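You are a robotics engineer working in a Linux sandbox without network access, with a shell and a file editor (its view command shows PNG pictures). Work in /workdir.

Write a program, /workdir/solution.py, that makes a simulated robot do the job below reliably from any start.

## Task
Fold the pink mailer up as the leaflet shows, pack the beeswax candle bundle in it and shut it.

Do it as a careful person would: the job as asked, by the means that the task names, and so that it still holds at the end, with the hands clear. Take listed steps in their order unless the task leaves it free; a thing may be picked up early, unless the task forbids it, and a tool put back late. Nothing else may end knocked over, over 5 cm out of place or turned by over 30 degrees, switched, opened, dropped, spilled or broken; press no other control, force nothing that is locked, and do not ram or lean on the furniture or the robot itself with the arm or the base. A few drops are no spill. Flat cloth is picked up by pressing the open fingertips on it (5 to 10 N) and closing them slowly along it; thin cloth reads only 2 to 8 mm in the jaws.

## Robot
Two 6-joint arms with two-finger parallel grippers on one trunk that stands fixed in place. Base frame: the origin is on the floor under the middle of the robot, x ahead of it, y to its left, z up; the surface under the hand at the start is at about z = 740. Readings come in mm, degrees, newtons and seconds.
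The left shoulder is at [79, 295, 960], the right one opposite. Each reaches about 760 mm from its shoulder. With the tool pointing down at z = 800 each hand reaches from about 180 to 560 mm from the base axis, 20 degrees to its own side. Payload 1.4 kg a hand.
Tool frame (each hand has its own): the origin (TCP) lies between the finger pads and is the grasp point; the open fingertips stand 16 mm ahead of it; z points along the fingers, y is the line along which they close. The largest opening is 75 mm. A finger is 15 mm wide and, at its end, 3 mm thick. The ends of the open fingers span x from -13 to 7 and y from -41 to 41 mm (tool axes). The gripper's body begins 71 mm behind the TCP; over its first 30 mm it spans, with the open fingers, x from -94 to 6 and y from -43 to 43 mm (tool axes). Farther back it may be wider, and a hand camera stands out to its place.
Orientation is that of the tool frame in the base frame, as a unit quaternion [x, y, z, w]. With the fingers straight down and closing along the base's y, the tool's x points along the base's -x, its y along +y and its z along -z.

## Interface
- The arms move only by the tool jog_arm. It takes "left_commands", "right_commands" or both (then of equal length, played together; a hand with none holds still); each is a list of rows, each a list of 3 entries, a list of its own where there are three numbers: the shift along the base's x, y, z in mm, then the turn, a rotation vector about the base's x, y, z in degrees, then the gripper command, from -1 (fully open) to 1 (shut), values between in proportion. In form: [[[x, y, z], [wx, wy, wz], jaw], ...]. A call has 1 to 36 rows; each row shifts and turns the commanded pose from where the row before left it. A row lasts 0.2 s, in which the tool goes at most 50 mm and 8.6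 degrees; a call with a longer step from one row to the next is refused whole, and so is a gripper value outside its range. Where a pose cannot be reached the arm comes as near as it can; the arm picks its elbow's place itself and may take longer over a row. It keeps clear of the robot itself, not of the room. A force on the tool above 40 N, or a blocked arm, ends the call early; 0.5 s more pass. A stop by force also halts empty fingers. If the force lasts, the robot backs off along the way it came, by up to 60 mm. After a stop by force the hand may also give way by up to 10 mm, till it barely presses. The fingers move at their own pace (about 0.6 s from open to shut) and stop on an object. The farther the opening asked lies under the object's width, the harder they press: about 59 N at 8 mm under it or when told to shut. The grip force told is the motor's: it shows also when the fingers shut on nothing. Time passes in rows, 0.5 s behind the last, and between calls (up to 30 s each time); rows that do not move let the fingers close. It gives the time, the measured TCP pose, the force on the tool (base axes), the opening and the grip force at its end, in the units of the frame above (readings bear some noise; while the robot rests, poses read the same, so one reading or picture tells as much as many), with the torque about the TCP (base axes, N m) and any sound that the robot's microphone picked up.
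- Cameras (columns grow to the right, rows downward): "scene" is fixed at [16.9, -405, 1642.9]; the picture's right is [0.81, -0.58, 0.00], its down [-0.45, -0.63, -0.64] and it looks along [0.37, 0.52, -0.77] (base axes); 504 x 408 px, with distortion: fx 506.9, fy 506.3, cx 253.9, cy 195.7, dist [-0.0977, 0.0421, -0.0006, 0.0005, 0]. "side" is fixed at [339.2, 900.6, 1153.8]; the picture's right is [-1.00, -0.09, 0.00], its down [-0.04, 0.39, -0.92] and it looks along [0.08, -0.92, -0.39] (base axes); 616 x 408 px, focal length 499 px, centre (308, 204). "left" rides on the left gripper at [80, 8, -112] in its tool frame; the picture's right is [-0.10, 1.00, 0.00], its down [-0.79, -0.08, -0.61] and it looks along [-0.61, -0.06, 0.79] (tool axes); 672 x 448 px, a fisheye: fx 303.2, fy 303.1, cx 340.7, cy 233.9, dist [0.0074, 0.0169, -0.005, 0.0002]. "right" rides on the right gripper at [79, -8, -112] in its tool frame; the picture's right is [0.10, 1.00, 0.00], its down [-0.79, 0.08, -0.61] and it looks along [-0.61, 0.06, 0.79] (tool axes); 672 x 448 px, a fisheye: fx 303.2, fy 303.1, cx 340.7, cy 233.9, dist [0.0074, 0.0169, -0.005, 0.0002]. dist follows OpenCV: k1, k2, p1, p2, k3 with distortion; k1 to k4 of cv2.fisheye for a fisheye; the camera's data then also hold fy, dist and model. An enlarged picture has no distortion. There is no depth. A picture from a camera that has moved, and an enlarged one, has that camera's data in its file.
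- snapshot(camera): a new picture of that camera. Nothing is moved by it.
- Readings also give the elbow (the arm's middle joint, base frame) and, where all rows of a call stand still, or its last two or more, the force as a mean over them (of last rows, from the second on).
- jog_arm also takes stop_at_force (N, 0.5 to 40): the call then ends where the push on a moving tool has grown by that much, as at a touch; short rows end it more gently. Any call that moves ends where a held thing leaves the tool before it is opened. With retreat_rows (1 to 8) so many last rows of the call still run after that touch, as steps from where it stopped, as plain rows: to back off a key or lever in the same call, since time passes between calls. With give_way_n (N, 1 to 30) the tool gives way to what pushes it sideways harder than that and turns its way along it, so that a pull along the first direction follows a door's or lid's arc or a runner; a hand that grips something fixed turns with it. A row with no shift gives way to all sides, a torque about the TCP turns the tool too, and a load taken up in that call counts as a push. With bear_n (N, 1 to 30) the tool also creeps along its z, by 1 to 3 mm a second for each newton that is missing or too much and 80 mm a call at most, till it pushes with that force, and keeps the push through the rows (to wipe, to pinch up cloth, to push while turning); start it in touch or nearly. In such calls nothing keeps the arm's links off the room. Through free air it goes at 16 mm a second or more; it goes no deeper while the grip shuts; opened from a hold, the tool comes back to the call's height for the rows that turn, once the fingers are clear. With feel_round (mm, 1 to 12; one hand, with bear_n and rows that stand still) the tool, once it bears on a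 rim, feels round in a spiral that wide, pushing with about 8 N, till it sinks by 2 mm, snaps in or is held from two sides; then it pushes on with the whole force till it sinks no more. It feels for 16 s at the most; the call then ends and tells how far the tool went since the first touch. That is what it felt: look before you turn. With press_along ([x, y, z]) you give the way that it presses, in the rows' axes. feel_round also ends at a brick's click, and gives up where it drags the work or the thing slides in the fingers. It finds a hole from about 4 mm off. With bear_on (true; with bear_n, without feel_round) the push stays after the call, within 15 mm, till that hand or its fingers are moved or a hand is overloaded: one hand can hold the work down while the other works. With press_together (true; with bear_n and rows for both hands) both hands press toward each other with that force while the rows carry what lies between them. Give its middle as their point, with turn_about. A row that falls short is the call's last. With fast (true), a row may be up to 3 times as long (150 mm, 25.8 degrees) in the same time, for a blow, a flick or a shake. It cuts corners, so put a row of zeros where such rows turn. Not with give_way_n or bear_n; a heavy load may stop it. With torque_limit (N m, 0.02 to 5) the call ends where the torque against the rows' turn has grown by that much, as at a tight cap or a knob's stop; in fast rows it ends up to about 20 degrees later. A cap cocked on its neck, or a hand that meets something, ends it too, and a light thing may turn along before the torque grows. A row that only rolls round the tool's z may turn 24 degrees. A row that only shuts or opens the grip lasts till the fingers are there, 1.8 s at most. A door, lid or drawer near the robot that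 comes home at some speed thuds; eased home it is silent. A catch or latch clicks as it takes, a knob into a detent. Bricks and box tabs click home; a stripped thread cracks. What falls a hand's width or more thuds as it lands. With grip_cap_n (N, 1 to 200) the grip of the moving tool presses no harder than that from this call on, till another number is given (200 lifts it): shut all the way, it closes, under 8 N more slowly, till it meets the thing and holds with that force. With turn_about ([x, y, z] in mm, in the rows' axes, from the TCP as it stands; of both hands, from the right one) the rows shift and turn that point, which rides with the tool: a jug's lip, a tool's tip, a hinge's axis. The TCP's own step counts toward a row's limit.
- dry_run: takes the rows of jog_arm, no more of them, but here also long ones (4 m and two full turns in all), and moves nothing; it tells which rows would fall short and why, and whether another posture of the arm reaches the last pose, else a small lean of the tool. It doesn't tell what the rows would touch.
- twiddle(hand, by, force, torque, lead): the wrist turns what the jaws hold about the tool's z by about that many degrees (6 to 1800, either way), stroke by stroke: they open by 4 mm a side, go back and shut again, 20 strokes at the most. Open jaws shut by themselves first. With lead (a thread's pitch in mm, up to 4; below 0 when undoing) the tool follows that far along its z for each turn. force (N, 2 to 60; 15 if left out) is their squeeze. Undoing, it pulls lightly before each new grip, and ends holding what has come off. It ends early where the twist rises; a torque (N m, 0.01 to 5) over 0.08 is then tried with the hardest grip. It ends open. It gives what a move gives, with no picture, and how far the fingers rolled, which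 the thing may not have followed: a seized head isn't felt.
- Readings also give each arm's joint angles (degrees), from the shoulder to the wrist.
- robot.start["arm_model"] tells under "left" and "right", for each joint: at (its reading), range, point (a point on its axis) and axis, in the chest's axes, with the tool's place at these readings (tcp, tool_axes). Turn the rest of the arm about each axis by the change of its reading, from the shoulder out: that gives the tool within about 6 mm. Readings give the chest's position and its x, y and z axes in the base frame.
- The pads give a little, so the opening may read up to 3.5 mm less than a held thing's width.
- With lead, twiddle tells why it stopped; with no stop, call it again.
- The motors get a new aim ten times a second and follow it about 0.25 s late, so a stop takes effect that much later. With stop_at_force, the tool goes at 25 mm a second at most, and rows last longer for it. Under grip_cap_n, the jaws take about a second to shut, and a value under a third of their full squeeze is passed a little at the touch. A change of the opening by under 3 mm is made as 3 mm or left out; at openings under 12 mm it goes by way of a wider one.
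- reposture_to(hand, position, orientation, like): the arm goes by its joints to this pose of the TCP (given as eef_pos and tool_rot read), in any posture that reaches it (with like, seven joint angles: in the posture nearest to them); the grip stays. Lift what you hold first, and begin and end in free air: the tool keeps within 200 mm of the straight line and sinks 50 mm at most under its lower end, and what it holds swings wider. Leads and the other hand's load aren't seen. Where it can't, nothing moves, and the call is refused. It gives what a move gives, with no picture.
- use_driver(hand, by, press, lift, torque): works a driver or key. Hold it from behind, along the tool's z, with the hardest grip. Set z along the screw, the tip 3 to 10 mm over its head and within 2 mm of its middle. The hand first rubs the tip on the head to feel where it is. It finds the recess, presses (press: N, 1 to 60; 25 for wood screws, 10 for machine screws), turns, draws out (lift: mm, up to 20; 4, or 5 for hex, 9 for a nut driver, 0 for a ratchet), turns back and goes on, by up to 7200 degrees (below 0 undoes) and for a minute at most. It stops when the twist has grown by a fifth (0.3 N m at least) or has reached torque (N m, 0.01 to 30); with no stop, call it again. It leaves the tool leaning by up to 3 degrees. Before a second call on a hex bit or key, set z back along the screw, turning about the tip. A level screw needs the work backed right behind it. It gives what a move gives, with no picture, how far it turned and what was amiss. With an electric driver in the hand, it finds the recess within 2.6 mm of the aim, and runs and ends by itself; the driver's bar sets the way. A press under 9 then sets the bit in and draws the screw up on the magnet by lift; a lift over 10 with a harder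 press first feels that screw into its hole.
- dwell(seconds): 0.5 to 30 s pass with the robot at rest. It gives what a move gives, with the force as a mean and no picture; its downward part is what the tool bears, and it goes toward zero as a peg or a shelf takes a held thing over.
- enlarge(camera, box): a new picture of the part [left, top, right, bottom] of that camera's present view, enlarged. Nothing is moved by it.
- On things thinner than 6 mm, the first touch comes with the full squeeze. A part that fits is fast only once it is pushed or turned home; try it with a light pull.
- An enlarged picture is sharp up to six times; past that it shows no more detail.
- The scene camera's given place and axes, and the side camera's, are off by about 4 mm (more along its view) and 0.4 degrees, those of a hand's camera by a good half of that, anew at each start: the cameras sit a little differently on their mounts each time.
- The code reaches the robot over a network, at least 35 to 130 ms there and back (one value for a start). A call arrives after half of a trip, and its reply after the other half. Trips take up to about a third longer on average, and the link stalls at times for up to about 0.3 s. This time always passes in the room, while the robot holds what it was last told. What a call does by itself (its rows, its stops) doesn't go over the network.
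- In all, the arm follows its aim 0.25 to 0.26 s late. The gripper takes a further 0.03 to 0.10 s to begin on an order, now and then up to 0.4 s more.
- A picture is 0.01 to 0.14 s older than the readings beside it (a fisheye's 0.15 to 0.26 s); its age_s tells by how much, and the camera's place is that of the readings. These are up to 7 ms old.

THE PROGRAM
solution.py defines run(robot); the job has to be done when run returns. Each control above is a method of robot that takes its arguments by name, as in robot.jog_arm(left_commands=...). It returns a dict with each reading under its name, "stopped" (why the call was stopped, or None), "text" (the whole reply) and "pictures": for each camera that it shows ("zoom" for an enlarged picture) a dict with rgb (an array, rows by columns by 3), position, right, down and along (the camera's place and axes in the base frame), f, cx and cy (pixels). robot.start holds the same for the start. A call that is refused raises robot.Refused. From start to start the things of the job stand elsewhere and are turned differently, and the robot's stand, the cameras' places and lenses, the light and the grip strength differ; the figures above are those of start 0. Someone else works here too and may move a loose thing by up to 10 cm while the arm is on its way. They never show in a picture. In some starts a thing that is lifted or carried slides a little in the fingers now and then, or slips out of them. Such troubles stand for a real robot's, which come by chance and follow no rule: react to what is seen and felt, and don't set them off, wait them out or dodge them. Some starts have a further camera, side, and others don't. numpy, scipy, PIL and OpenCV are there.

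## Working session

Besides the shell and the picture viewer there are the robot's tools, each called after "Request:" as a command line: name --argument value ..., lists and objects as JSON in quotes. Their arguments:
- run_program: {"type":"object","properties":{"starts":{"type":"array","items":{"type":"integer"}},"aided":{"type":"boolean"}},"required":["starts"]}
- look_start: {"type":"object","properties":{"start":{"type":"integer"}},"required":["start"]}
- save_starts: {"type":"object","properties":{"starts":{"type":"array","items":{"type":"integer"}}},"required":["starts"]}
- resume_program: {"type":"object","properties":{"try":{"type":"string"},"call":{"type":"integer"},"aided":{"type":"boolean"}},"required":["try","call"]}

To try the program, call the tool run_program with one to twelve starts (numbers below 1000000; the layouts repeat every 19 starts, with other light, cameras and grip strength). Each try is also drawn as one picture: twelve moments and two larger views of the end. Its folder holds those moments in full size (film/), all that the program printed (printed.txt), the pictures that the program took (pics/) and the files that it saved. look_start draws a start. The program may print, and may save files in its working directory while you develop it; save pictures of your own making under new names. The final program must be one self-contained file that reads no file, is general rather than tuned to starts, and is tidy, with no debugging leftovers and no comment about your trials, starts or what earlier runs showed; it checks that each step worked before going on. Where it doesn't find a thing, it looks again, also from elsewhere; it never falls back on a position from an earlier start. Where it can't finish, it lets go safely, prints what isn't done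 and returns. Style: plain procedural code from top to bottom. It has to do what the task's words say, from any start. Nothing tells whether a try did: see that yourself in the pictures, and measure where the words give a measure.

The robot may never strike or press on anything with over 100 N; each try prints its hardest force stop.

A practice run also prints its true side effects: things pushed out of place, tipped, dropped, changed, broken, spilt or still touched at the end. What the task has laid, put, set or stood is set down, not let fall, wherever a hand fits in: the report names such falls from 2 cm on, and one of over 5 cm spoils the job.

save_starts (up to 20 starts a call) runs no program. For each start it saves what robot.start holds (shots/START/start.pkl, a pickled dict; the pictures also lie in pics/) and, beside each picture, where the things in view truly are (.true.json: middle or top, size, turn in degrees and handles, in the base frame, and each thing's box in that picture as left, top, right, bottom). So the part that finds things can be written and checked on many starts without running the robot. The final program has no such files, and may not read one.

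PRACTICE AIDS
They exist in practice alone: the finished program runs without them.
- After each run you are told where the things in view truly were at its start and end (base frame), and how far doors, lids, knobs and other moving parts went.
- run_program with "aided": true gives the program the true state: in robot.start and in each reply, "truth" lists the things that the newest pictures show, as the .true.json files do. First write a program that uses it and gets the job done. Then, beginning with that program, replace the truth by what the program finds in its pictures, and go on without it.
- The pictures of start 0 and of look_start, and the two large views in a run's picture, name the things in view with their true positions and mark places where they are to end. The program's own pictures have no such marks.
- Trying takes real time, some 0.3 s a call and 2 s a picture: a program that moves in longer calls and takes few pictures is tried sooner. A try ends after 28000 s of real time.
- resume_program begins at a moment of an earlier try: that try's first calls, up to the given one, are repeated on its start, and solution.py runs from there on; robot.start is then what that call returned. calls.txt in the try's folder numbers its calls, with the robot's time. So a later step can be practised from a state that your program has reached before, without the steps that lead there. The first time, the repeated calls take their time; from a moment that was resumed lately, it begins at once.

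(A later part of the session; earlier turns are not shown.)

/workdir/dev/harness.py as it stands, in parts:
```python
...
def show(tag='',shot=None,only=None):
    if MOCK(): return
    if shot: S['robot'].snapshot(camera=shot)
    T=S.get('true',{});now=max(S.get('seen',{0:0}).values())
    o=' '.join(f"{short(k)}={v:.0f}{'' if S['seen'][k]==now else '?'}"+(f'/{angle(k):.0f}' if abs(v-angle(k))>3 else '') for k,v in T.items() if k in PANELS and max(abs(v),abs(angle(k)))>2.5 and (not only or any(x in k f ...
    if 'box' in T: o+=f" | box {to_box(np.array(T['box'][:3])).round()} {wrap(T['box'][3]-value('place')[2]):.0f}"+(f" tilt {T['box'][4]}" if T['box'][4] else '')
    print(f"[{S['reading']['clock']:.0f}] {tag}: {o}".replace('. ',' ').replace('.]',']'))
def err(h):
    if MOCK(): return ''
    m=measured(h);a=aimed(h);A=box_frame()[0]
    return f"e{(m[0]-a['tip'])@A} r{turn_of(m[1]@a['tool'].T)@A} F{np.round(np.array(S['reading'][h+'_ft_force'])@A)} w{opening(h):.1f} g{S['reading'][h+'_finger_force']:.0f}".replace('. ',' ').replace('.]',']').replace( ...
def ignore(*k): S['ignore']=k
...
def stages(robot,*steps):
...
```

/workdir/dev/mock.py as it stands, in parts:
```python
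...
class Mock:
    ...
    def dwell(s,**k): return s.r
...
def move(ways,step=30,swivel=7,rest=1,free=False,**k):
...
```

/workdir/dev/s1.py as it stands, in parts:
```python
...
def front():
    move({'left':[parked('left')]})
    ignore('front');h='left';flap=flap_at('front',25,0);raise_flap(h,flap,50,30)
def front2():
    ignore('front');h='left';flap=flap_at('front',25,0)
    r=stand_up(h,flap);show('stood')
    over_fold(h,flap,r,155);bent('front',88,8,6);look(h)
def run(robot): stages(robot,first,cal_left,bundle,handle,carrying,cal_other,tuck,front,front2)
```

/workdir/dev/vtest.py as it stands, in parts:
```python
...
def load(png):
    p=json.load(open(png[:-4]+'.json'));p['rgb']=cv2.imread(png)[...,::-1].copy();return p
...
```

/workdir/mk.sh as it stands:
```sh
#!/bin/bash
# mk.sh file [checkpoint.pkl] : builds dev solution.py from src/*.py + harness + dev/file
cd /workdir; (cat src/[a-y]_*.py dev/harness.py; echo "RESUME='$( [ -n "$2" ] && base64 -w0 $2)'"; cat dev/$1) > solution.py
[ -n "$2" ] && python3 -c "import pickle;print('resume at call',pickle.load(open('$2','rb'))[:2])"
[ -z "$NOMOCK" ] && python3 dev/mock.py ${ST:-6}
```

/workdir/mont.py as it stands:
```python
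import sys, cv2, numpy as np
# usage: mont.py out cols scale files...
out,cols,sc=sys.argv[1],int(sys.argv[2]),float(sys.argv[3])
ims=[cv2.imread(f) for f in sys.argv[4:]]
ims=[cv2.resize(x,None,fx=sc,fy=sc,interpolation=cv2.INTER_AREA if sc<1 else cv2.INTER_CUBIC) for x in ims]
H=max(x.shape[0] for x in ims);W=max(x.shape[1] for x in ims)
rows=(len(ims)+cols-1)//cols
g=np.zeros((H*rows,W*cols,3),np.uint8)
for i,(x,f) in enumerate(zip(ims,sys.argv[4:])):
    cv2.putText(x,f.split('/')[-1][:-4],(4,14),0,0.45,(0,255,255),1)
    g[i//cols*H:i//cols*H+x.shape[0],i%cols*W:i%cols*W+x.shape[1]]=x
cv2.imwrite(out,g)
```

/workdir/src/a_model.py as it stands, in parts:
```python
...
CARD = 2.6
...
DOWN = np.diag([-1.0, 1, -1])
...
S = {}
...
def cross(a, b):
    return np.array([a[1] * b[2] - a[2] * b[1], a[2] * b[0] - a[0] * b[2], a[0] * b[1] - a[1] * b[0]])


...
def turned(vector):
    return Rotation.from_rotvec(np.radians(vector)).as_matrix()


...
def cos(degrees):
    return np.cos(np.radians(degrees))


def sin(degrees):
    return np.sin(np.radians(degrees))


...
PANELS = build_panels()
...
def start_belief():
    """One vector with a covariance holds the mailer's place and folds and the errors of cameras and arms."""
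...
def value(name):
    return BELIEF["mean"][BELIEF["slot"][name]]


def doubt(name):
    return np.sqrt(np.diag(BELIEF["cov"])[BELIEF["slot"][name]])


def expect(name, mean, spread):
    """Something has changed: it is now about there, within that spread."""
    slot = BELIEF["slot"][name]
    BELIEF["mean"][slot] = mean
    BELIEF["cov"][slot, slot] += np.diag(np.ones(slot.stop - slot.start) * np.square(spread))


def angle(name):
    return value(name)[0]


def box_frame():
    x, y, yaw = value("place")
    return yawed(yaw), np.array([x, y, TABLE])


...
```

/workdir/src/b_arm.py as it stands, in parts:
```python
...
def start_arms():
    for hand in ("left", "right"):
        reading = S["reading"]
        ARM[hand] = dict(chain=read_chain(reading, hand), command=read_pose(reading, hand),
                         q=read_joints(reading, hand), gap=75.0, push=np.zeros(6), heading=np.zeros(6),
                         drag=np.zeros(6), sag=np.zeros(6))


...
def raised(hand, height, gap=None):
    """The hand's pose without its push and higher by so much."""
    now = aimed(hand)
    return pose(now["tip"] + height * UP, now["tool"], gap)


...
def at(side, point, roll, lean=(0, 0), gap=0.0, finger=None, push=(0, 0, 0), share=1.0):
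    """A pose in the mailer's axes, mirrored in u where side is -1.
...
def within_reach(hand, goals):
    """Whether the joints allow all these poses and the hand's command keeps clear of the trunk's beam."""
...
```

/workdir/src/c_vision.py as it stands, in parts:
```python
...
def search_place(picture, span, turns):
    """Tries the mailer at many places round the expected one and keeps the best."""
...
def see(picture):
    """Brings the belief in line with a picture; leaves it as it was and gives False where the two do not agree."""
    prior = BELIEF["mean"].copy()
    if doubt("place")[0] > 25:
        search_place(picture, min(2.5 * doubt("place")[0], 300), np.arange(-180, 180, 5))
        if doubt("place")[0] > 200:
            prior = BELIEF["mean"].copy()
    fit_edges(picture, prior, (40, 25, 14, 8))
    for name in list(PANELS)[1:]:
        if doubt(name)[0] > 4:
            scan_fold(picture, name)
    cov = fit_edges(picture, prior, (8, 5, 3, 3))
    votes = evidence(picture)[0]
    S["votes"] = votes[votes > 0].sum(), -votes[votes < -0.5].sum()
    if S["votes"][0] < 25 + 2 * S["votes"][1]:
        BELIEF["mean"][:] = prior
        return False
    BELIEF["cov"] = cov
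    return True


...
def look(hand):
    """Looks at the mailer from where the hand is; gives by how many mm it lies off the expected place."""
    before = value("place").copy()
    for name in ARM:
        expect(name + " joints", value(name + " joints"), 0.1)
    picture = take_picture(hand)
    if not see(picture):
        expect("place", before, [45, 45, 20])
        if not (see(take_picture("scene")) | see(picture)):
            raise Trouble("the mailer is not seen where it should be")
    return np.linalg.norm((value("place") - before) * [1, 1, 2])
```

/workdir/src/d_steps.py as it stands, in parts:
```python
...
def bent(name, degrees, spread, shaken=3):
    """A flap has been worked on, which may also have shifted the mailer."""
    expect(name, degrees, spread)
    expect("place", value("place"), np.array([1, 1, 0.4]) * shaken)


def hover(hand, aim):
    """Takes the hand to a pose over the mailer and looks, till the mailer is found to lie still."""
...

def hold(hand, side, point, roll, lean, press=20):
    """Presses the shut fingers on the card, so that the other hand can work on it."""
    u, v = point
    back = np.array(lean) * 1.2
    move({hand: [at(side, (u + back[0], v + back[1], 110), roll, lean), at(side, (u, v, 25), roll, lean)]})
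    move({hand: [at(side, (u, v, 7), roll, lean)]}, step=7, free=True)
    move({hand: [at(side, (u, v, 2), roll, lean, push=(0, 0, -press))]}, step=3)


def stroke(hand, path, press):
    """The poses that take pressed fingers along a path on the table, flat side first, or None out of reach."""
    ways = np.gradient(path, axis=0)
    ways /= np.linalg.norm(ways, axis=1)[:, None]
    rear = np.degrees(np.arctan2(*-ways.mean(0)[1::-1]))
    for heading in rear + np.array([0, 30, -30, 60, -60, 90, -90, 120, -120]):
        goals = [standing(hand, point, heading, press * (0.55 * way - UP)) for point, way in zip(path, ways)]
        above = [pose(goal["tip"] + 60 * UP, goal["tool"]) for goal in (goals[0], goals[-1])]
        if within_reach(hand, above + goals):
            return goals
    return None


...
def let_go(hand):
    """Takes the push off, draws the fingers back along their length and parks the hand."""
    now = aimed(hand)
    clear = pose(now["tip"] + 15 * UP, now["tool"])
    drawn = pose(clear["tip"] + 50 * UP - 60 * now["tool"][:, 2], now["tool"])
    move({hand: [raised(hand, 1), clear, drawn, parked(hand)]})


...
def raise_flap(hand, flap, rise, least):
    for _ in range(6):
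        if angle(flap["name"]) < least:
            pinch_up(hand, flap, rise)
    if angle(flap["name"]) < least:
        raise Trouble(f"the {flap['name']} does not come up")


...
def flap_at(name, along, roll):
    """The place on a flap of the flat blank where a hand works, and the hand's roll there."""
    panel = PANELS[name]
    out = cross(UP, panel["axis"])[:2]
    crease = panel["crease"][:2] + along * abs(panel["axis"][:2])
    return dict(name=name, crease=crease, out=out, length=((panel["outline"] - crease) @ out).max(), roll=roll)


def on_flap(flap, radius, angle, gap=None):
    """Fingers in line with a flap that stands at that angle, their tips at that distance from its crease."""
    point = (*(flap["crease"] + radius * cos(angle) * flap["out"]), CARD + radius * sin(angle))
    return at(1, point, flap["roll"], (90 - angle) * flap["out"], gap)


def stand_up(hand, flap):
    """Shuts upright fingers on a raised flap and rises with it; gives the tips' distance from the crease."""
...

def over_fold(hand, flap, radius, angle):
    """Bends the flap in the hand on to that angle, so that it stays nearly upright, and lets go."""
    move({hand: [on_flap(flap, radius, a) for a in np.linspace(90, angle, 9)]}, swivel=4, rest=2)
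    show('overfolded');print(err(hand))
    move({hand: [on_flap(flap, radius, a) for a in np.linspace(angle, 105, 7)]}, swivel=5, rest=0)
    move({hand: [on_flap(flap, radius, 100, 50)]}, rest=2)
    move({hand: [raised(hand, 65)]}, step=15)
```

Request:
resume_program --try "051_start6" --call 83 --aided true

```text
start 6: the program ran to its end; ended at 212 s after 43 calls; force stops 0; side effects: none; picture: runs/052_start6/film.png
truly, at the start (base frame, mm): pink mailer middle [323.0, 268.0, 741.0], turned -90.0 degrees; beeswax candle bundle middle [485.0, -208.0, 757.0], turned -54.0 degrees; pink mailer inside top [327.0, 268.0, 743.0], turned -90.0 degrees; pink mailer front wall middle [244.0, 267.0, 741.0], turned to 0.0 degrees (shut 90.0, open 0.0); pink mailer left front ear middle [244.0, 383.0, 741.0], turned to -0.0 degrees (shut 90.0, open 0.0); pink mailer left outer wall middle [322.0, 389.0, 741.0], turned to -0.0 degrees (shut 90.0, open 0.0); pink mailer back wall middle [403.0, 268.0, 741.0], turned to -0.0 degrees (shut 90.0, open 0.0); pink mailer right front ear middle [246.0, 151.0, 741.0], turned to -0.0 degrees (shut 90.0, open 0.0); pink mailer left wall top middle [322.0, 418.0, 741.0], turned to 0.0 degrees (shut 90.0, open 0.0); pink mailer right outer wall middle [324.0, 146.0, 741.0], turned to -0.0 degrees (shut 90.0, open 0.0); pink mailer left back ear middle [400.0, 384.0, 741.0], turned to 0.0 degrees (shut 90.0, open 0.0); pink mailer left inner wall middle [322.0, 446.0, 741.0], turned to 0.0 degrees (shut 90.0, open 0.0); pink mailer right wall top middle [324.0, 117.0, 741.0], turned to 0.0 degrees (shut 90.0, open 0.0); pink mailer right back ear middle [402.0, 152.0, 741.0], turned to 0.0 degrees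 (shut 90.0, open 0.0); pink mailer right inner wall middle [324.0, 89.0, 741.0], turned to 0.0 degrees (shut 90.0, open 0.0); pink mailer lid middle [481.0, 269.0, 741.0], turned to -0.0 degrees (shut 90.0, open 0.0)
truly, at the end (base frame, mm): pink mailer middle [297.0, 57.0, 742.0], turned 2.0 degrees; beeswax candle bundle middle [398.0, -467.0, 757.0], turned 63.0 degrees; pink mailer inside top [297.0, 61.0, 743.0], turned 2.0 degrees; pink mailer front wall middle [300.0, -2.0, 767.0], turned to 77.9 degrees (shut 90.0, open 0.0); pink mailer right front ear middle [415.0, 0.0, 765.0], turned to -6.6 degrees (shut 90.0, open 0.0); pink mailer right outer wall middle [419.0, 62.0, 742.0], turned to 0.3 degrees (shut 90.0, open 0.0); pink mailer left front ear middle [184.0, -8.0, 765.0], turned to -6.6 degrees (shut 90.0, open 0.0); pink mailer back wall middle [295.0, 137.0, 741.0], turned to 0.3 degrees (shut 90.0, open 0.0); pink mailer right wall top middle [448.0, 63.0, 742.0], turned to -0.0 degrees (shut 90.0, open 0.0); pink mailer left outer wall middle [176.0, 53.0, 741.0], turned to -1.2 degrees (shut 90.0, open 0.0); pink mailer right back ear middle [411.0, 139.0, 742.0], turned to 0.4 degrees (shut 90.0, open 0.0); pink mailer right inner wall middle [476.0, 64.0, 742.0], turned to -0.0 degrees (shut 90.0, open 0.0); pink mailer left wall top middle [147.0, 52.0, 741.0], turned to -0.0 degrees (shut 90.0, open 0.0); pink mailer left back ear middle [179.0, 132.0, 742.0], turned to 0.8 degrees (shut 90.0, open 0.0); pink mailer left inner wall middle [119.0, 51.0, 740.0], turned to -0.0 degrees (shut 90.0, open 0.0); pink mailer lid middle [292.0, 215.0, 742.0], turned to 0.2 degrees (shut 90.0, open 0.0)
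truly, parts that move: pink mailer front wall turns from 90 (shut) to 0 (open) degrees: 0 at the start, 0 to 145.5 on the way, 77.9 at the end; pink mailer left front ear turns from 90 (shut) to 0 (open) degrees: -0 at the start, -15.4 to 1.4 on the way, -6.6 at the end; pink mailer left outer wall turns from 90 (shut) to 0 (open) degrees: -0 at the start, -1.4 to -0 on the way, -1.2 at the end; pink mailer back wall turns from 90 (shut) to 0 (open) degrees: -0 at the start, -0.1 to 8.4 on the way, 0.3 at the end; pink mailer right front ear turns from 90 (shut) to 0 (open) degrees: -0 at the start, -15.5 to 0.3 on the way, -6.6 at the end; pink mailer left wall top turns from 90 (shut) to 0 (open) degrees: 0 at the start, 0 to 0 on the way, -0 at the end; pink mailer right outer wall turns from 90 (shut) to 0 (open) degrees: -0 at the start, -0 to 1.1 on the way, 0.3 at the end; pink mailer left back ear turns from 90 (shut) to 0 (open) degrees: 0 at the start, 0 to 0.9 on the way, 0.8 at the end
-2.0:w9.3,g13 -2.0:w4.3,g1 -0.5:w2.1,g12 14:w1.6,g9,a16 26:w0.9,g4,a29 38:w-0.0,g0,a42 50:w-1.2,g0,a17 
[168] pinched: fr=17 rw=50? tu=19? | box [2 0 2] -0
-2.0:w8.0,g6 -0.5:w4.6,g5 1.0:w1.5,g4 14:w1.0,g2,a33 26:w0.8,g0,a44 38:w0.5,g0,a55 50:w0.0,g0,a68 
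[190] pinched: fr=31 rw=50? tu=19? | box [2 0 2] -1
[190] end: fr=31 rw=50? tu=19? | box [2 0 2] -1
== front call 116
e[-0.8 2.8 -1.7] r[ 1.3 -0.3 0.3] F[ 4 -5 -1] w3.4 g9
[199] stood: fr=83/34 rw=50? tu=19? | box [-1  4  4] 0 tilt 2
[205] overfolded: fr=146/34 lfe=-15/-0 ba=8/0 rfe=-16/-0 rw=49 tu=19? | box [ 6 -0  9] 0 tilt 8
e[ 1.5 -1.9 14.1] r[-2.3 0.3 -0.9] F[-0 1 10] w2.9 g60
[212] end: fr=78 lfe=-7/-0 rfe=-7/-0 rw=49? tu=19? | box [ 2 -0  2] -0
== front2 call 126
```

```bash
cd /workdir; ls runs/052_start6/film; python3 mont.py m.png 2 1 $(ls runs/052_start6/film/* | tail -4)
```

```text
00_69s.png
01_81s.png
02_88s.png
03_102s.png
04_116s.png
05_125s.png
06_141s.png
07_149s.png
08_166s.png
09_188s.png
10_199s.png
11_212s.png
```

View /workdir/m.png

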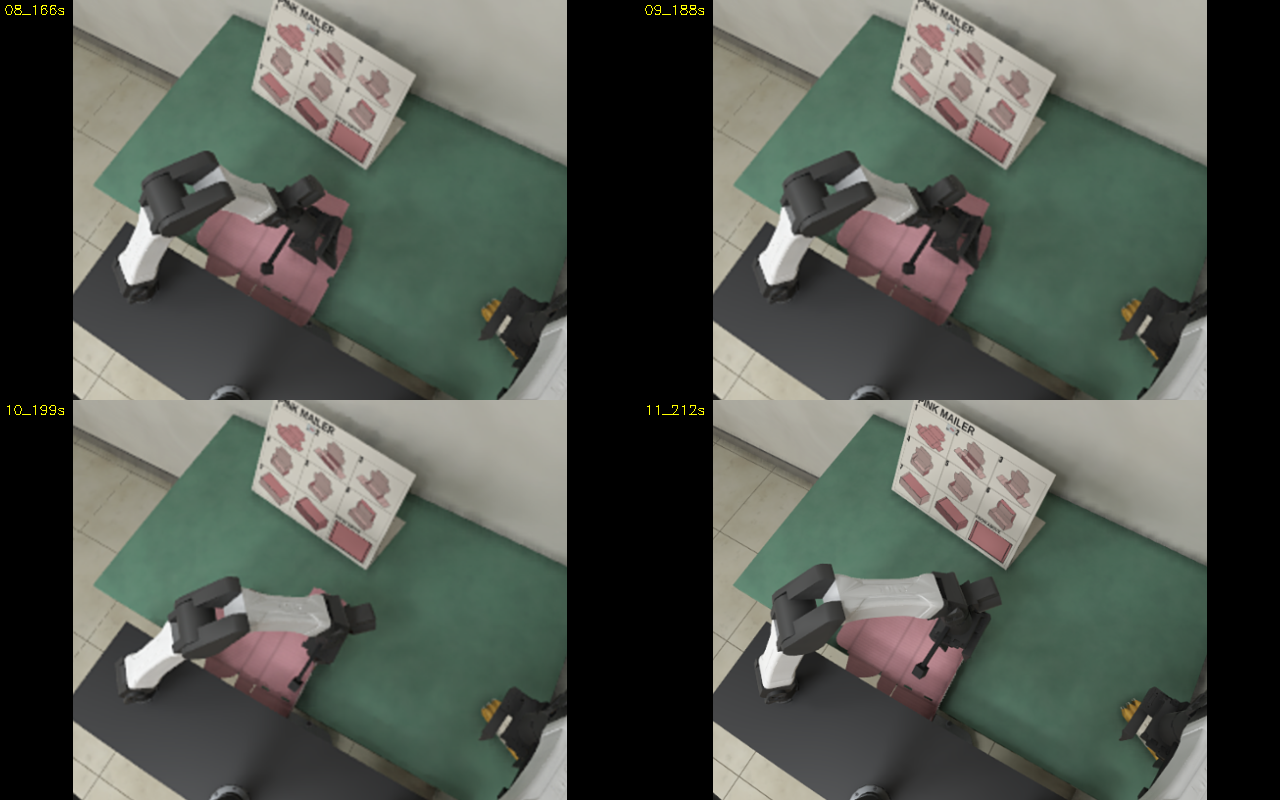

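```bash
cd /workdir
python3 - <<'E'
s=open('/workdir/src/d_steps.py').read()
a=s.index('def hold(');b=s.index('def stroke')
s=s[:a]+'''def hold(hand, side, point, roll, lean, press=20, gap=0):
    """Presses the fingers on the card or the table, so that the other hand can work on the mailer."""
    hover(hand, lambda: at(side, (*point, 100), roll, lean, gap))
    move({hand: [at(side, (*point, 25), roll, lean, gap)]}, step=20)
    move({hand: [at(side, (*point, 7), roll, lean, gap)]}, step=7, free=True)
    move({hand: [at(side, (*point, 2), roll, lean, gap, push=(0, 0, -press))]}, step=3)
    print('hold', err(hand))


'''+s[b:]
s=s.replace('''def on_flap(flap, radius, angle, gap=None):''','''def on_flap(flap, radius, degrees, gap=None, press=0):''').replace('''radius * cos(angle) * flap["out"]), CARD + radius * sin(angle))
    return at(1, point, flap["roll"], (90 - angle) * flap["out"], gap)''','''radius * cos(degrees) * flap["out"]), CARD + radius * sin(degrees))
    return at(1, point, flap["roll"], (90 - degrees) * flap["out"], gap, push=(0, 0, -press))''')
a=s.index('def over_fold')
s=s[:a]+'''def over_fold(hand, flap, radius, peak):
    """Bends the flap in the hand on to that angle, so that it stays nearly upright, and lets go."""
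    move({hand: [on_flap(flap, radius, a, None, (a - 80) / 14) for a in np.linspace(90, peak, 9)]}, swivel=4, rest=2)
    show('overfolded');print(err(hand))
    move({hand: [on_flap(flap, radius, a) for a in np.linspace(peak, 105, 7)]}, swivel=5, rest=0)
    move({hand: [on_flap(flap, radius, 100, 50)]}, rest=2)
    move({hand: [raised(hand, 65)]}, step=15, rest=2)


def lift_lid():
    """Swings the lid up by its tuck while the other hand holds the base, which creases the back wall."""
    flap = flap_at("tuck", 0, 0)
    raise_flap("left", flap, 44, 28)
    hold("right", 1, (0, 24), 0, (0, -25))
    radius = stand_up("left", flap)

    def on_tuck(degrees, force, gap=None):
        push = force * np.array([0, -sin(degrees), cos(degrees)])
        return at(1, (0, 54 + 155 * cos(degrees), CARD + 155 * sin(degrees) + radius), 0, gap=gap, push=push)

    for part in np.split(np.arange(0, 108, 6), 3):
        move({"left": [on_tuck(a, min(a / 6, 2)) for a in part]}, step=18)
        show('lid');print(err('left'))
    move({"left": [on_tuck(a, 0) for a in np.arange(96, 59, -6)]}, step=18, rest=0)
    move({"left": [on_tuck(58, 0, 60)]}, rest=2)
    move({"left": [raised("left", 60)]}, rest=2)
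    let_go("right")
    bent("back", 52, 8)
    bent("tuck", 20, 12)
    bent("lid", 0, 3)
    look("left")


def crease_back(peak):
    """Pushes the back wall far over, with the other hand as a stop before the front wall."""
    hold("right", 1, (0, -62), 0, (0, -56), 8)
    start = angle("back") - 14

    def behind(degrees, force, radius=47):
        way = np.array([0, cos(degrees), sin(degrees)])
        push = force * (np.array([0, -way[2], way[1]]) - 0.5 * way)
        return at(1, (0, 54, 1.3) + radius * way, 0, (0, np.interp(degrees, (60, 150), (64, 25))), push=push)

    low = behind(start, 0)
    move({"left": [at(1, (0, 240, 240), 0, (0, 30)), at(1, (0, 230, 100), 0, (0, 60)), at(1, (0, 150, 45), 0, (0, 64))]})
    move({"left": [low]}, step=12)
    for part in np.array_split(np.linspace(start, peak, 18), 3):
        move({"left": [behind(a, np.interp(a, (start, start + 40, 150), (0, 4, 6))) for a in part]}, step=6)
        show('back');print(err('left'), err('right'))
    move({"left": [behind(a, 0) for a in np.linspace(peak, 70, 9)] + [at(1, (0, 190, 90), 0, (0, 50))]}, step=12)
    move({"left": [at(1, (0, 200, 200), 0, (0, 20))]}, rest=2)
    let_go("right")
    bent("back", 80, 10, 6)
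    look("left")
'''
open('/workdir/src/d_steps.py','w').write(s)
s=open('/workdir/dev/s1.py').read()
s=s[:s.index('def run')]+'''def lid1():
    ignore('tuck');lift_lid()
def lid2():
    crease_back(158)
def run(robot): stages(robot,first,cal_left,bundle,handle,carrying,cal_other,tuck,front,front2,lid1,lid2)
'''
open('/workdir/dev/s1.py','w').write(s)
E
./mk.sh s1.py runs/052_start6/ck_front.pkl
```

```text
resume at call (116, 'front')
mock ok 297
lid1: l beam 23 [ 0 229  1]; r beam 17 [ 0 24 2]; hands 24 [293 79 917][293 81 742]
lid2: l joint 4 J4[ -0 240 240]; l tuck 0 tip[ 0 78 42]@[ 79 149 124]; l lid 0 tip[ 0 83 38]@[17 92 49]; l right wing 0 tip[ 0 78 42]@[ 89 135 112]; l left wing 0 tip[ 0 43 47]@[-85 143 114]; l back 4 tip[ 0 73 44]@[17 87 45]
```

```bash
cd /workdir; python3 - <<'E'
s=open('/workdir/src/d_steps.py').read()
s=s.replace('flap = flap_at("tuck", 0, 0)\n    raise','flap = flap_at("tuck", 25, 0)\n    raise').replace('(0, 24), 0, (0, -25)','(25, 24), 0, (0, -25)').replace('at(1, (0, 54 + 155','at(1, (25, 54 + 155')
s=s.replace('(0, -62), 0','(25, -62), 0').replace('(0, 54, 1.3)','(25, 54, 1.3)').replace('(60, 150), (64, 25)','(45, 150), (72, 25)')
s=s.replace('[at(1, (0, 240, 240), 0, (0, 30)), at(1, (0, 230, 100), 0, (0, 60)), at(1, (0, 150, 45), 0, (0, 64))]','[at(1, (25, 230, 200), 0, (0, 30)), at(1, (25, 220, 90), 0, (0, 60)), at(1, (25, 150, 40), 0, (0, 72))]').replace('(0, 190, 90)','(25, 190, 90)').replace('(0, 200, 200)','(25, 200, 200)')
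open('/workdir/src/d_steps.py','w').write(s)
E
./mk.sh s1.py runs/052_start6/ck_front.pkl
```

```text
resume at call (116, 'front')
mock ok 296
lid1: l right wing 2 tip[ 25 226 17]@[108 146 33]; hands 24 [318 79 917][318 82 742]
lid2: l tuck 0 tip[25 67 46]@[ 79 150 127]; l lid 0 tip[25 78 42]@[42 89 47]; l right wing 0 tip[25 78 42]@[ 89 135 115]; l back 4 tip[25 73 44]@[42 87 45]; l left wing 6 tip[25 45 47]@[-79 146 120]
```

```bash
cd /workdir; sed -i 's/flap_at("tuck", 25, 0)/flap_at("tuck", 10, 0)/; s/at(1, (25, 54 + 155/at(1, (10, 54 + 155/' src/d_steps.py; ./mk.sh s1.py runs/052_start6/ck_front.pkl | cut -c1-150
```

```text
resume at call (116, 'front')
mock ok 296
lid1: l right wing 6 tip[ 10 226 17]@[104 144 36]; hands 24 [303 79 917][318 82 742]
lid2: l tuck 0 tip[25 67 46]@[ 79 150 127]; l lid 0 tip[25 78 42]@[42 89 47]; l right wing 0 tip[25 78 42]@[ 89 135 115]; l back 4 tip[25 73 44]@[42 8
```

Request:
resume_program --try "052_start6" --call 116 --aided true

```text
start 6: the program ran to its end; ended at 307 s after 58 calls; force stops 0; side effects: none; picture: runs/053_start6/film.png
truly, at the start (base frame, mm): pink mailer middle [323.0, 268.0, 741.0], turned -90.0 degrees; beeswax candle bundle middle [485.0, -208.0, 757.0], turned -54.0 degrees; pink mailer inside top [327.0, 268.0, 743.0], turned -90.0 degrees; pink mailer front wall middle [244.0, 267.0, 741.0], turned to 0.0 degrees (shut 90.0, open 0.0); pink mailer left front ear middle [244.0, 383.0, 741.0], turned to -0.0 degrees (shut 90.0, open 0.0); pink mailer left outer wall middle [322.0, 389.0, 741.0], turned to -0.0 degrees (shut 90.0, open 0.0); pink mailer back wall middle [403.0, 268.0, 741.0], turned to -0.0 degrees (shut 90.0, open 0.0); pink mailer right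 front ear middle [246.0, 151.0, 741.0], turned to -0.0 degrees (shut 90.0, open 0.0); pink mailer left wall top middle [322.0, 418.0, 741.0], turned to 0.0 degrees (shut 90.0, open 0.0); pink mailer right outer wall middle [324.0, 146.0, 741.0], turned to -0.0 degrees (shut 90.0, open 0.0); pink mailer left back ear middle [400.0, 384.0, 741.0], turned to 0.0 degrees (shut 90.0, open 0.0); pink mailer left inner wall middle [322.0, 446.0, 741.0], turned to 0.0 degrees (shut 90.0, open 0.0); pink mailer right wall top middle [324.0, 117.0, 741.0], turned to 0.0 degrees (shut 90.0, open 0.0); pink mailer right back ear middle [402.0, 152.0, 741.0], turned to 0.0 degrees (shut 90.0, open 0.0); pink mailer right inner wall middle [324.0, 89.0, 741.0], turned to 0.0 degrees (shut 90.0, open 0.0); pink mailer lid middle [481.0, 269.0, 741.0], turned to -0.0 degrees (shut 90.0, open 0.0)
truly, at the end (base frame, mm): pink mailer middle [301.0, 22.0, 741.0], turned 1.0 degrees; beeswax candle bundle middle [398.0, -467.0, 757.0], turned 63.0 degrees; pink mailer inside top [301.0, 26.0, 743.0], turned 1.0 degrees; pink mailer tuck flap middle [300.0, 193.0, 874.0], turned to 17.1 degrees (shut 90.0, open 0.0); pink mailer lid middle [300.0, 147.0, 816.0], turned to 1.0 degrees (shut 90.0, open 0.0); pink mailer right lid wing middle [399.0, 141.0, 825.0], turned to 38.4 degrees (shut 90.0, open 0.0); pink mailer left lid wing middle [197.0, 147.0, 817.0], turned to 1.0 degrees (shut 90.0, open 0.0); pink mailer back wall middle [301.0, 94.0, 760.0], turned to 45.8 degrees (shut 90.0, open 0.0); pink mailer right back ear middle [417.0, 94.0, 759.0], turned to 0.4 degrees (shut 90.0, open 0.0); pink mailer left back ear middle [185.0, 92.0, 758.0], turned to -1.3 degrees (shut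 90.0, open 0.0); pink mailer right outer wall middle [423.0, 23.0, 742.0], turned to 0.9 degrees (shut 90.0, open 0.0); pink mailer left outer wall middle [180.0, 21.0, 742.0], turned to 0.1 degrees (shut 90.0, open 0.0); pink mailer right wall top middle [452.0, 23.0, 742.0], turned to -0.1 degrees (shut 90.0, open 0.0); pink mailer front wall middle [302.0, -33.0, 767.0], turned to 88.5 degrees (shut 90.0, open 0.0); pink mailer left wall top middle [151.0, 20.0, 742.0], turned to -0.0 degrees (shut 90.0, open 0.0); pink mailer right inner wall middle [480.0, 24.0, 743.0], turned to -0.0 degrees (shut 90.0, open 0.0)
truly, parts that move: pink mailer front wall turns from 90 (shut) to 0 (open) degrees: 0 at the start, 0 to 149 on the way, 88.5 at the end; pink mailer left front ear turns from 90 (shut) to 0 (open) degrees: -0 at the start, -30.3 to 1.4 on the way, -30.3 at the end; pink mailer left outer wall turns from 90 (shut) to 0 (open) degrees: -0 at the start, -1.6 to 0.1 on the way, 0.1 at the end; pink mailer back wall turns from 90 (shut) to 0 (open) degrees: -0 at the start, -0 to 95.8 on the way, 45.8 at the end; pink mailer right front ear turns from 90 (shut) to 0 (open) degrees: -0 at the start, -30.3 to 0.3 on the way, -30.3 at the end; pink mailer left wall top turns from 90 (shut) to 0 (open) degrees: 0 at the start, 0 to 0 on the way, -0 at the end; pink mailer right outer wall turns from 90 (shut) to 0 (open) degrees: -0 at the start, -0 to 1.4 on the way, 0.9 at the end; pink mailer left back ear turns from 90 (shut) to 0 (open) degrees: 0 at the start, -1.3 to 0.8 on the way, -1.3 at the end
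e[ 1.3 1.7 -0.5] r[ 1.2 -0.5 0.2] F[ 3 -5 -1] w3.8 g7
[199] stood: fr=82/34 rw=50? tu=19? | box [-0  3  3] 0 tilt 1
[205] overfolded: fr=148/34 lfe=-22/-0 rfe=-22/-0 rw=49 tu=19? | box [ 4 -0  4] 0 tilt 2
e[1.5 0 4.2] r[-0.2 -0  0.2] F[-0 3 14] w3.4 g60
[212] end: fr=80/83 lfe=-10/-0 rfe=-10/-0 rw=49? tu=19? | box [1 1 2] -1
== front2 call 126
-2.0:w8.5,g11 -2.0:w5.6,g12 -2.0:w2.5,g12 14:w1.5,g6,a38 26:w0.3,g0,a52 38:w0.1,g0,a62 
[234] pinched: fr=80 lfe=-10?/-0 rfe=-10?/-0 rw=49 tu=28 | box [ 5 -0  2] -0
hold e[-3.4 -7.2 -4.8] r[-1.5 0.5 -0.3] F[-0 -2 24] w0.0 g46
e[-0.6 2.2 0.2] r[ 0.1 -0.1 -0.1] F[ 0 3 -2] w2.9 g8
[255] lid: fr=80 lfe=-10?/-0 ba=22/-0 rfe=-10/-0 li=13/0 rw=49 tu=56/29 | box [ 4 -1  1] -1
e[ 1  0.1 -0.4] r[ 0.2 0 -0.1] F[ 1 3 -4] w2.9 g8
[257] lid: fr=80 lfe=-10?/-0 ba=60/-0 rfe=-10/-0 li=10/0 rw=49 tu=22/29 | box [ 4 -1  1] -1
e[ 2.6 -2.1 -1 ] r[-0.4 -0.3 -0.3] F[-3 4 -1] w2.9 g9
[259] lid: fr=80 lfe=-10?/-0 ba=96/-0 rfe=-10/-0 li=8/0 rw=21/50 tu=-10/29 | box [ 4 -1  1] -1
e[ 3.7 0.4 -0.6] r[-0.1 -0.6 -0.1] F[-3 7 -2] w3.4 g11
[270] end: fr=80 lfe=-10/-0 ba=43 rfe=-10/-0 rw=38/50 tu=18 | box [ 0 -2  1] -1
== lid1 call 159
hold e[ 0.4 20.5 45.4] r[10.4 -0.5 4.7] F[-3 2 20] w0.0 g45
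[288] back: fr=115/82 lfe=-10/-0 ba=58/43 rfe=-10/-0 rw=38/50 tu=18 | box [ 1 -2  8] -1 tilt 7
e[-0.4 -3  0.8] r[-1.2 0.1 -0.3] F[ 2 3 -4] w0.0 g46 e[-0.2 21.7 44.6] r[10.4 -0.6 4.9] F[-3 4 20] w0.0 g46
[291] back: fr=146/82 lfe=-21/-0 ba=82/43 rfe=-21/-0 rw=38/50 tu=18 | box [  6 -32   1] -2
e[-1.2 -3.7 4.6] r[-1.6 0.5 -0 ] F[-1 4 3] w0.0 g47 e[ 3.9 17.2 26.4] r[ 6.9 -0.9 2.9] F[-2 3 13] w0.0 g46
[294] back: fr=148/82 lfe=-27/-0 ba=89/43 rfe=-27/-0 li=3 rw=38/50 tu=18? | box [  5 -33   1] -2
e[ -6.4 20.1 -17.6] r[5 0.9 0.2] F[-3 3 2] w0.0 g46 e[ 4.5 16.8 25.3] r[ 6.5 -1.1 2.7] F[-1 2 14] w0.0 g46
SEE FAILED 30 left (np.float64(85.54739174413496), np.float64(36.0))
SEE FAILED 32 left (np.float64(29.067179371542302), np.float64(133.0))
[306] end: fr=88/82 lfe=-30?/-0 ba=46/86 rfe=-30?/-0 rw=38/50 tu=17 | box [-0  2  1] -179
== lid2 call 174
```

```bash
cd /workdir; python3 - <<'E'
s=open('/workdir/src/d_steps.py').read()
a=s.index('    hover(hand, lambda: at(side, (*point, 100)');b=s.index("    move({hand: [at(side, (*point, 7)")
s=s[:a]+'''    aside = np.array(point) + 0.6 * np.array(lean)
    hover(hand, lambda: at(side, (*aside, 100), roll, lean, gap))
    move({hand: [at(side, (*aside, 25), roll, lean, gap)]}, step=20)
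'''+s[b:]
s=s.replace('''    show('overfolded');print(err(hand))
''','''    S["robot"].dwell(seconds=8)
    show('overfolded');print(err(hand))
''')
s=s.replace('''    expect(name, degrees, spread)
''','''    for flap in list(PANELS)[1:]:
        expect(flap, angle(flap), 1.5)
    expect(name, degrees, spread)
''')
s=s.replace('''    bent("back", 52, 8)
    bent("tuck", 20, 12)
    bent("lid", 0, 3)
''','''    bent("back", 46, 8)
    expect("tuck", 20, 10)
    expect("right wing", angle("right wing"), 8)
''').replace('''        show('back');print(err('left'), err('right'))
''','''        show('back');print(err('left'), err('right'))
    S["robot"].dwell(seconds=8)
''').replace('(25, -62), 0','(25, -61), 0')
open('/workdir/src/d_steps.py','w').write(s)
s=open('/workdir/src/c_vision.py').read()
s=s.replace('''        search_place(picture, min(2.5 * doubt("place")[0], 300), np.arange(-180, 180, 5))
''','''        turns = np.arange(-180, 180, 5)
        search_place(picture, min(2.5 * doubt("place")[0], 300), turns[abs(turns) < 3 * doubt("place")[2]])
''')
s=s.replace('''    if not see(picture):
        expect("place", before, [45, 45, 20])
''','''    if not see(picture):
        for name in list(PANELS)[1:]:
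            expect(name, angle(name), 12)
    elif True:
        return np.linalg.norm((value("place") - before) * [1, 1, 2])
    if not see(picture):
        expect("place", before, [45, 45, 20])
''')
open('/workdir/src/c_vision.py','w').write(s)
s=open('/workdir/dev/s1.py').read()
s=s.replace("over_fold(h,flap,r,155);bent('front',88,8,6)","over_fold(h,flap,r,150);bent('front',82,6,6);expect('left front ear',-6,4);expect('right front ear',-6,4)").replace('crease_back(158)','crease_back(152)')
open('/workdir/dev/s1.py','w').write(s)
E
./mk.sh s1.py runs/052_start6/ck_front.pkl | cut -c1-150
```

```text
resume at call (116, 'front')
mock ok 295
lid1: l right wing 6 tip[ 10 226 17]@[104 144 36]; hands 24 [303 79 917][318 82 742]
lid2: l tuck 0 tip[25 72 45]@[ 79 169 127]; l lid 0 tip[25 87 35]@[ 84 151 102]; l right wing 0 tip[25 82 39]@[ 94 142 109]; l back 4 tip[25 77 42]@[4
```

Request:
resume_program --try "052_start6" --call 116 --aided true

```text
start 6: the program ran to its end; ended at 320 s after 59 calls; force stops 0; side effects: none; picture: runs/054_start6/film.png
truly, at the start (base frame, mm): pink mailer middle [323.0, 268.0, 741.0], turned -90.0 degrees; beeswax candle bundle middle [485.0, -208.0, 757.0], turned -54.0 degrees; pink mailer inside top [327.0, 268.0, 743.0], turned -90.0 degrees; pink mailer front wall middle [244.0, 267.0, 741.0], turned to 0.0 degrees (shut 90.0, open 0.0); pink mailer left front ear middle [244.0, 383.0, 741.0], turned to -0.0 degrees (shut 90.0, open 0.0); pink mailer left outer wall middle [322.0, 389.0, 741.0], turned to -0.0 degrees (shut 90.0, open 0.0); pink mailer back wall middle [403.0, 268.0, 741.0], turned to -0.0 degrees (shut 90.0, open 0.0); pink mailer right front ear middle [246.0, 151.0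, 741.0], turned to -0.0 degrees (shut 90.0, open 0.0); pink mailer left wall top middle [322.0, 418.0, 741.0], turned to 0.0 degrees (shut 90.0, open 0.0); pink mailer right outer wall middle [324.0, 146.0, 741.0], turned to -0.0 degrees (shut 90.0, open 0.0); pink mailer left back ear middle [400.0, 384.0, 741.0], turned to 0.0 degrees (shut 90.0, open 0.0); pink mailer left inner wall middle [322.0, 446.0, 741.0], turned to 0.0 degrees (shut 90.0, open 0.0); pink mailer right wall top middle [324.0, 117.0, 741.0], turned to 0.0 degrees (shut 90.0, open 0.0); pink mailer right back ear middle [402.0, 152.0, 741.0], turned to 0.0 degrees (shut 90.0, open 0.0); pink mailer right inner wall middle [324.0, 89.0, 741.0], turned to 0.0 degrees (shut 90.0, open 0.0); pink mailer lid middle [481.0, 269.0, 741.0], turned to -0.0 degrees (shut 90.0, open 0.0)
truly, at the end (base frame, mm): pink mailer middle [298.0, 47.0, 742.0], turned 4.0 degrees; beeswax candle bundle middle [398.0, -467.0, 757.0], turned 63.0 degrees; pink mailer inside top [298.0, 51.0, 743.0], turned 4.0 degrees; pink mailer tuck flap middle [287.0, 216.0, 876.0], turned to 17.2 degrees (shut 90.0, open 0.0); pink mailer lid middle [290.0, 171.0, 817.0], turned to 0.4 degrees (shut 90.0, open 0.0); pink mailer right lid wing middle [389.0, 170.0, 826.0], turned to 38.4 degrees (shut 90.0, open 0.0); pink mailer left lid wing middle [187.0, 165.0, 818.0], turned to 1.0 degrees (shut 90.0, open 0.0); pink mailer back wall middle [294.0, 118.0, 760.0], turned to 46.9 degrees (shut 90.0, open 0.0); pink mailer right back ear middle [409.0, 125.0, 759.0], turned to 0.4 degrees (shut 90.0, open 0.0); pink mailer left back ear middle [178.0, 109.0, 760.0], turned to 1.4 degrees (shut 90.0, open 0.0); pink mailer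 right outer wall middle [420.0, 55.0, 742.0], turned to 0.1 degrees (shut 90.0, open 0.0); pink mailer right wall top middle [448.0, 57.0, 742.0], turned to -0.1 degrees (shut 90.0, open 0.0); pink mailer front wall middle [302.0, -8.0, 767.0], turned to 87.2 degrees (shut 90.0, open 0.0); pink mailer left outer wall middle [177.0, 39.0, 741.0], turned to -0.8 degrees (shut 90.0, open 0.0); pink mailer right inner wall middle [477.0, 59.0, 742.0], turned to -0.0 degrees (shut 90.0, open 0.0); pink mailer right front ear middle [418.0, -5.0, 765.0], turned to -12.9 degrees (shut 90.0, open 0.0)
truly, parts that move: pink mailer front wall turns from 90 (shut) to 0 (open) degrees: 0 at the start, 0 to 148.2 on the way, 87.2 at the end; pink mailer left front ear turns from 90 (shut) to 0 (open) degrees: -0 at the start, -27.8 to 1.2 on the way, -12.9 at the end; pink mailer left outer wall turns from 90 (shut) to 0 (open) degrees: -0 at the start, -1.9 to -0 on the way, -0.8 at the end; pink mailer back wall turns from 90 (shut) to 0 (open) degrees: -0 at the start, -0 to 96.6 on the way, 46.9 at the end; pink mailer right front ear turns from 90 (shut) to 0 (open) degrees: -0 at the start, -27.8 to 0.3 on the way, -12.9 at the end; pink mailer left wall top turns from 90 (shut) to 0 (open) degrees: 0 at the start, 0 to 0 on the way, -0 at the end; pink mailer right outer wall turns from 90 (shut) to 0 (open) degrees: -0 at the start, -0 to 0.6 on the way, 0.1 at the end; pink mailer left back ear turns from 90 (shut) to 0 (open) degrees: 0 at the start, -1.1 to 1.4 on the way, 1.4 at the end
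e[ 1.8 2.6 -0.5] r[ 1.1 -0.6 0.1] F[ 3 -5 0] w4.6 g6
[199] stood: fr=81/34 rw=50? tu=19? | box [-1  5  2] 0
[203] overfolded: fr=148/34 lfe=-28/-0 rfe=-28/-0 rw=49 tu=19? | box [2 1 2] 1
e[-0.7 2.3 0.3] r[0.6 0.3 0.4] F[-1 2 13] w3.1 g59
[219] end: fr=88 lfe=-13/-6 rfe=-13/-6 rw=49? tu=19? | box [1 1 2] 0
== front2 call 127
-2.0:w9.4,g13 -2.0:w5.5,g13 -2.0:w2.7,g13 14:w1.5,g6,a39 26:w0.5,g0,a52 38:w0.0,g0,a62 
[241] pinched: fr=88 lfe=-13?/-6 rfe=-13? rw=49 tu=28 | box [ 6 -1  2] 0
hold e[ 3.9 -6.5 -3.9] r[-1.9 -0.8 -0.4] F[-1 -2 23] w0.0 g47
e[1.5 2.1 0.3] r[-0.1 -0.2 0.1] F[ 0 3 -2] w2.6 g10
[263] lid: fr=88 lfe=-13?/-6 ba=22/-0 rfe=-13 li=13/-0 rw=49 tu=56/30 | box [ 4 -1  1] -0
e[ 2.7 0.6 -0.4] r[ 0.1 -0.2 0.1] F[ 2 4 -4] w2.6 g10
[265] lid: fr=88 lfe=-13?/-6 ba=60/-0 rfe=-13 li=10/-0 rw=49 tu=21/30 | box [ 4 -1  1] -0
e[ 4.7 -1.3 -0.5] r[-0.4 -0.8 0 ] F[-3 4 -2] w2.9 g11
[267] lid: fr=88 lfe=-13?/-6 ba=96/-0 rfe=-13 li=9/-0 rw=22/50 tu=-10/30 | box [ 4 -1  1] -0
e[ 5.9 1 -0.1] r[-0.2 -1  0 ] F[-2 7 -2] w3.1 g13
[278] end: fr=88 lfe=-13/-6 ba=43 rfe=-13 rw=38 tu=18 | box [ 3 -1  2] -1
== lid1 call 160
hold e[ 0.3 -4.2 -2.4] r[-0.8 0.3 -0.8] F[-5 -6 14] w0.0 g47
[295] back: fr=88 lfe=-13/-6 ba=51/43 rfe=-13 rw=38 tu=18 | box [ 1 -9  9] -2 tilt 7
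e[-1.2 -4.4 3 ] r[-1.2 0.1 -0.5] F[ 3 3 -3] w0.0 g47 e[ 0 -4.2 -2.4] r[-0.5 0.5 -0.7] F[-5 -5 14] w0.0 g46
[297] back: fr=88 lfe=-13/-6 ba=85/43 rfe=-13 rw=38 tu=17 | box [  0 -10   7] -1 tilt 5
e[ -2.5  8.8 -11.3] r[3.1 0.2 0.2] F[ 1 5 -2] w0.0 g46 e[ 0.6 -4.5 -2.5] r[-0.4 0.5 -0.7] F[-4 -6 14] w0.0 g46
[299] back: fr=88 lfe=-13/-6 ba=96/43 rfe=-13 li=3 rw=38 tu=17 | box [ -1 -10   1] 0
e[ -7.3 35.6 -18.3] r[8.4 1.3 0.8] F[-3 8 4] w0.0 g46 e[ 0.6 -4.5 -2.5] r[-0.4 0.5 -0.7] F[-3 -6 13] w0.0 g46
SEE FAILED 30 left (np.float64(60.305821290523745), np.float64(29.0))
[319] end: fr=87/79 lfe=-13?/-7 ba=47/19 rfe=-13/-17 ro=0/8 rt=-0/-7 rbe=0/-9 ri=-0/-12 li=0/45 rw=38 tu=17/25 | box [  2 -10   2] -0
== lid2 call 175
```

```bash
cd /workdir
cat > dev/lib.py <<'E'
import sys,pickle,json,time,glob,numpy as np,cv2
np.set_printoptions(precision=1,suppress=True,linewidth=200)
exec(''.join(open(f).read() for f in sorted(glob.glob('/workdir/src/[a-y]_*.py'))))
def begin(st):
    S['start']=S['reading']=pickle.load(open(f'/workdir/shots/{st}/start.pkl','rb'));start_belief();start_arms()
E
cat > dev/an8.py <<'E'
exec(open('/workdir/dev/lib.py').read());begin(6)
for x0,y0,yaw in[(300,60,0),(300,110,0),(300,150,0),(380,60,0),(380,110,0),(300,60,-15),(300,110,-15),(320,90,-25),(380,90,-15)]:
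    value('place')[:]=x0,y0,yaw;o=[]
    for u in(10,45):
        for side in(0,-12,-25):
            ok=[]
            for lean in range(0,65,5):
                p=at(1,(u,54+155*cos(152)-22*sin(lean),2.6+155*sin(152)+22*cos(lean)),0)
                A=box_frame()[0];p['tool']=A@turned([lean,0,0])@turned([0,side,0])@DOWN
                if within_reach('left',[p]): ok.append(lean)
            o.append(f'{u},{side}:{(min(ok),max(ok)) if ok else None}')
    print(x0,y0,yaw,*o)
E
python3 dev/an8.py
```

```text
300 60 0 10,0:(0, 15) 10,-12:(0, 20) 10,-25:None 45,0:(0, 10) 45,-12:(0, 20) 45,-25:(0, 25)
300 110 0 10,0:(0, 20) 10,-12:(0, 30) 10,-25:None 45,0:(0, 15) 45,-12:(0, 25) 45,-25:(0, 35)
300 150 0 10,0:(0, 25) 10,-12:(0, 30) 10,-25:None 45,0:(0, 25) 45,-12:(0, 35) 45,-25:(0, 45)
380 60 0 10,0:(0, 5) 10,-12:(0, 15) 10,-25:(0, 25) 45,0:None 45,-12:(0, 10) 45,-25:(0, 20)
380 110 0 10,0:(0, 10) 10,-12:(0, 20) 10,-25:(0, 35) 45,0:(0, 5) 45,-12:(0, 20) 45,-25:(0, 30)
300 60 -15 10,0:(0, 20) 10,-12:None 10,-25:None 45,0:(0, 15) 45,-12:(0, 25) 45,-25:None
300 110 -15 10,0:(0, 20) 10,-12:None 10,-25:None 45,0:(0, 25) 45,-12:(0, 25) 45,-25:None
320 90 -25 10,0:(0, 20) 10,-12:None 10,-25:None 45,0:(0, 20) 45,-12:(0, 25) 45,-25:None
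380 90 -15 10,0:(0, 15) 10,-12:(0, 30) 10,-25:(0, 45) 45,0:(0, 5) 45,-12:(0, 25) 45,-25:(0, 40)
```

```bash
cd /workdir; python3 - <<'E'
s=open('/workdir/src/d_steps.py').read()
a=s.index('def lift_lid');
s=s[:a]+'''def on_tuck(radius, degrees, lean=0, force=0, gap=None):
    """The left hand's grip on the tuck where the back wall and lid stand at that angle."""
    way, finger = np.array([0, cos(degrees), sin(degrees)]), np.array([0, -sin(lean), cos(lean)])
    return at(1, (10, 54, CARD) + 155 * way + radius * finger, 0, (0, -lean), gap, push=force * cross((1, 0, 0), way))


def fold_back():
    """Swings the lid over by its tuck; the other hand holds the base down, then keeps it from sliding."""
    flap = flap_at("tuck", 10, 0)
    raise_flap("left", flap, 44, 26)
    hold("right", 1, (25, 28), 0, (0, -25))
    radius = stand_up("left", flap)
    move({"left": [on_tuck(radius, a, 0, min(a / 6, 2)) for a in range(0, 85, 6)]}, step=18, rest=0)
    move({"left": [on_tuck(radius, a) for a in range(78, 40, -6)]}, step=18);show('lid')
    let_go("right")
    expect("back", 38, 5)
    expect("lid", 3, 3)
    expect("tuck", 48, 5)
    hold("right", 1, (15, -58), 0, (0, -58), 8)
    lean = max(a for a in range(0, 35, 5) if a == 0 or within_reach("left", [on_tuck(radius, 154, a, 3)]))
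    over = [on_tuck(radius, a, lean * np.clip(a / 50 - 1, 0, 1), min(a / 30 - 1, 3)) for a in range(46, 155, 6)]
    for k in range(0, 19, 5):
        move({"left": over[k:k + 5]}, step=18)
        show('back');print(lean, err('left'), err('right'))
    S["robot"].dwell(seconds=8)
    move({"left": [on_tuck(radius, a, lean * (a - 88) / 66) for a in range(148, 87, -6)]}, step=18, rest=0)
    move({"left": [on_tuck(radius, 88, gap=70)]}, rest=2)
    move({"left": [raised("left", 50)]}, rest=2)
    let_go("right")
    bent("back", 82, 8, 6)
    expect("tuck", 0, 12)
    for name in ("right wing", "left back ear", "right back ear"):
        expect(name, angle(name) - 8, 6)
    look("left")
'''
open('/workdir/src/d_steps.py','w').write(s)
s=open('/workdir/dev/s1.py').read()
s=s[:s.index('def lid1')]+'''def lid():
    ignore('tuck');fold_back()
def run(robot): stages(robot,first,cal_left,bundle,handle,carrying,cal_other,tuck,front,front2,lid)
'''
open('/workdir/dev/s1.py','w').write(s)
E
./mk.sh s1.py runs/054_start6/ck_front2.pkl | cut -c1-350
```

```text
resume at call (127, 'front2')
mock ok 294
lid: l joint 2 J4[ 10 -51 143]; hands 15 [308 -36 832][312 -3 742]
```

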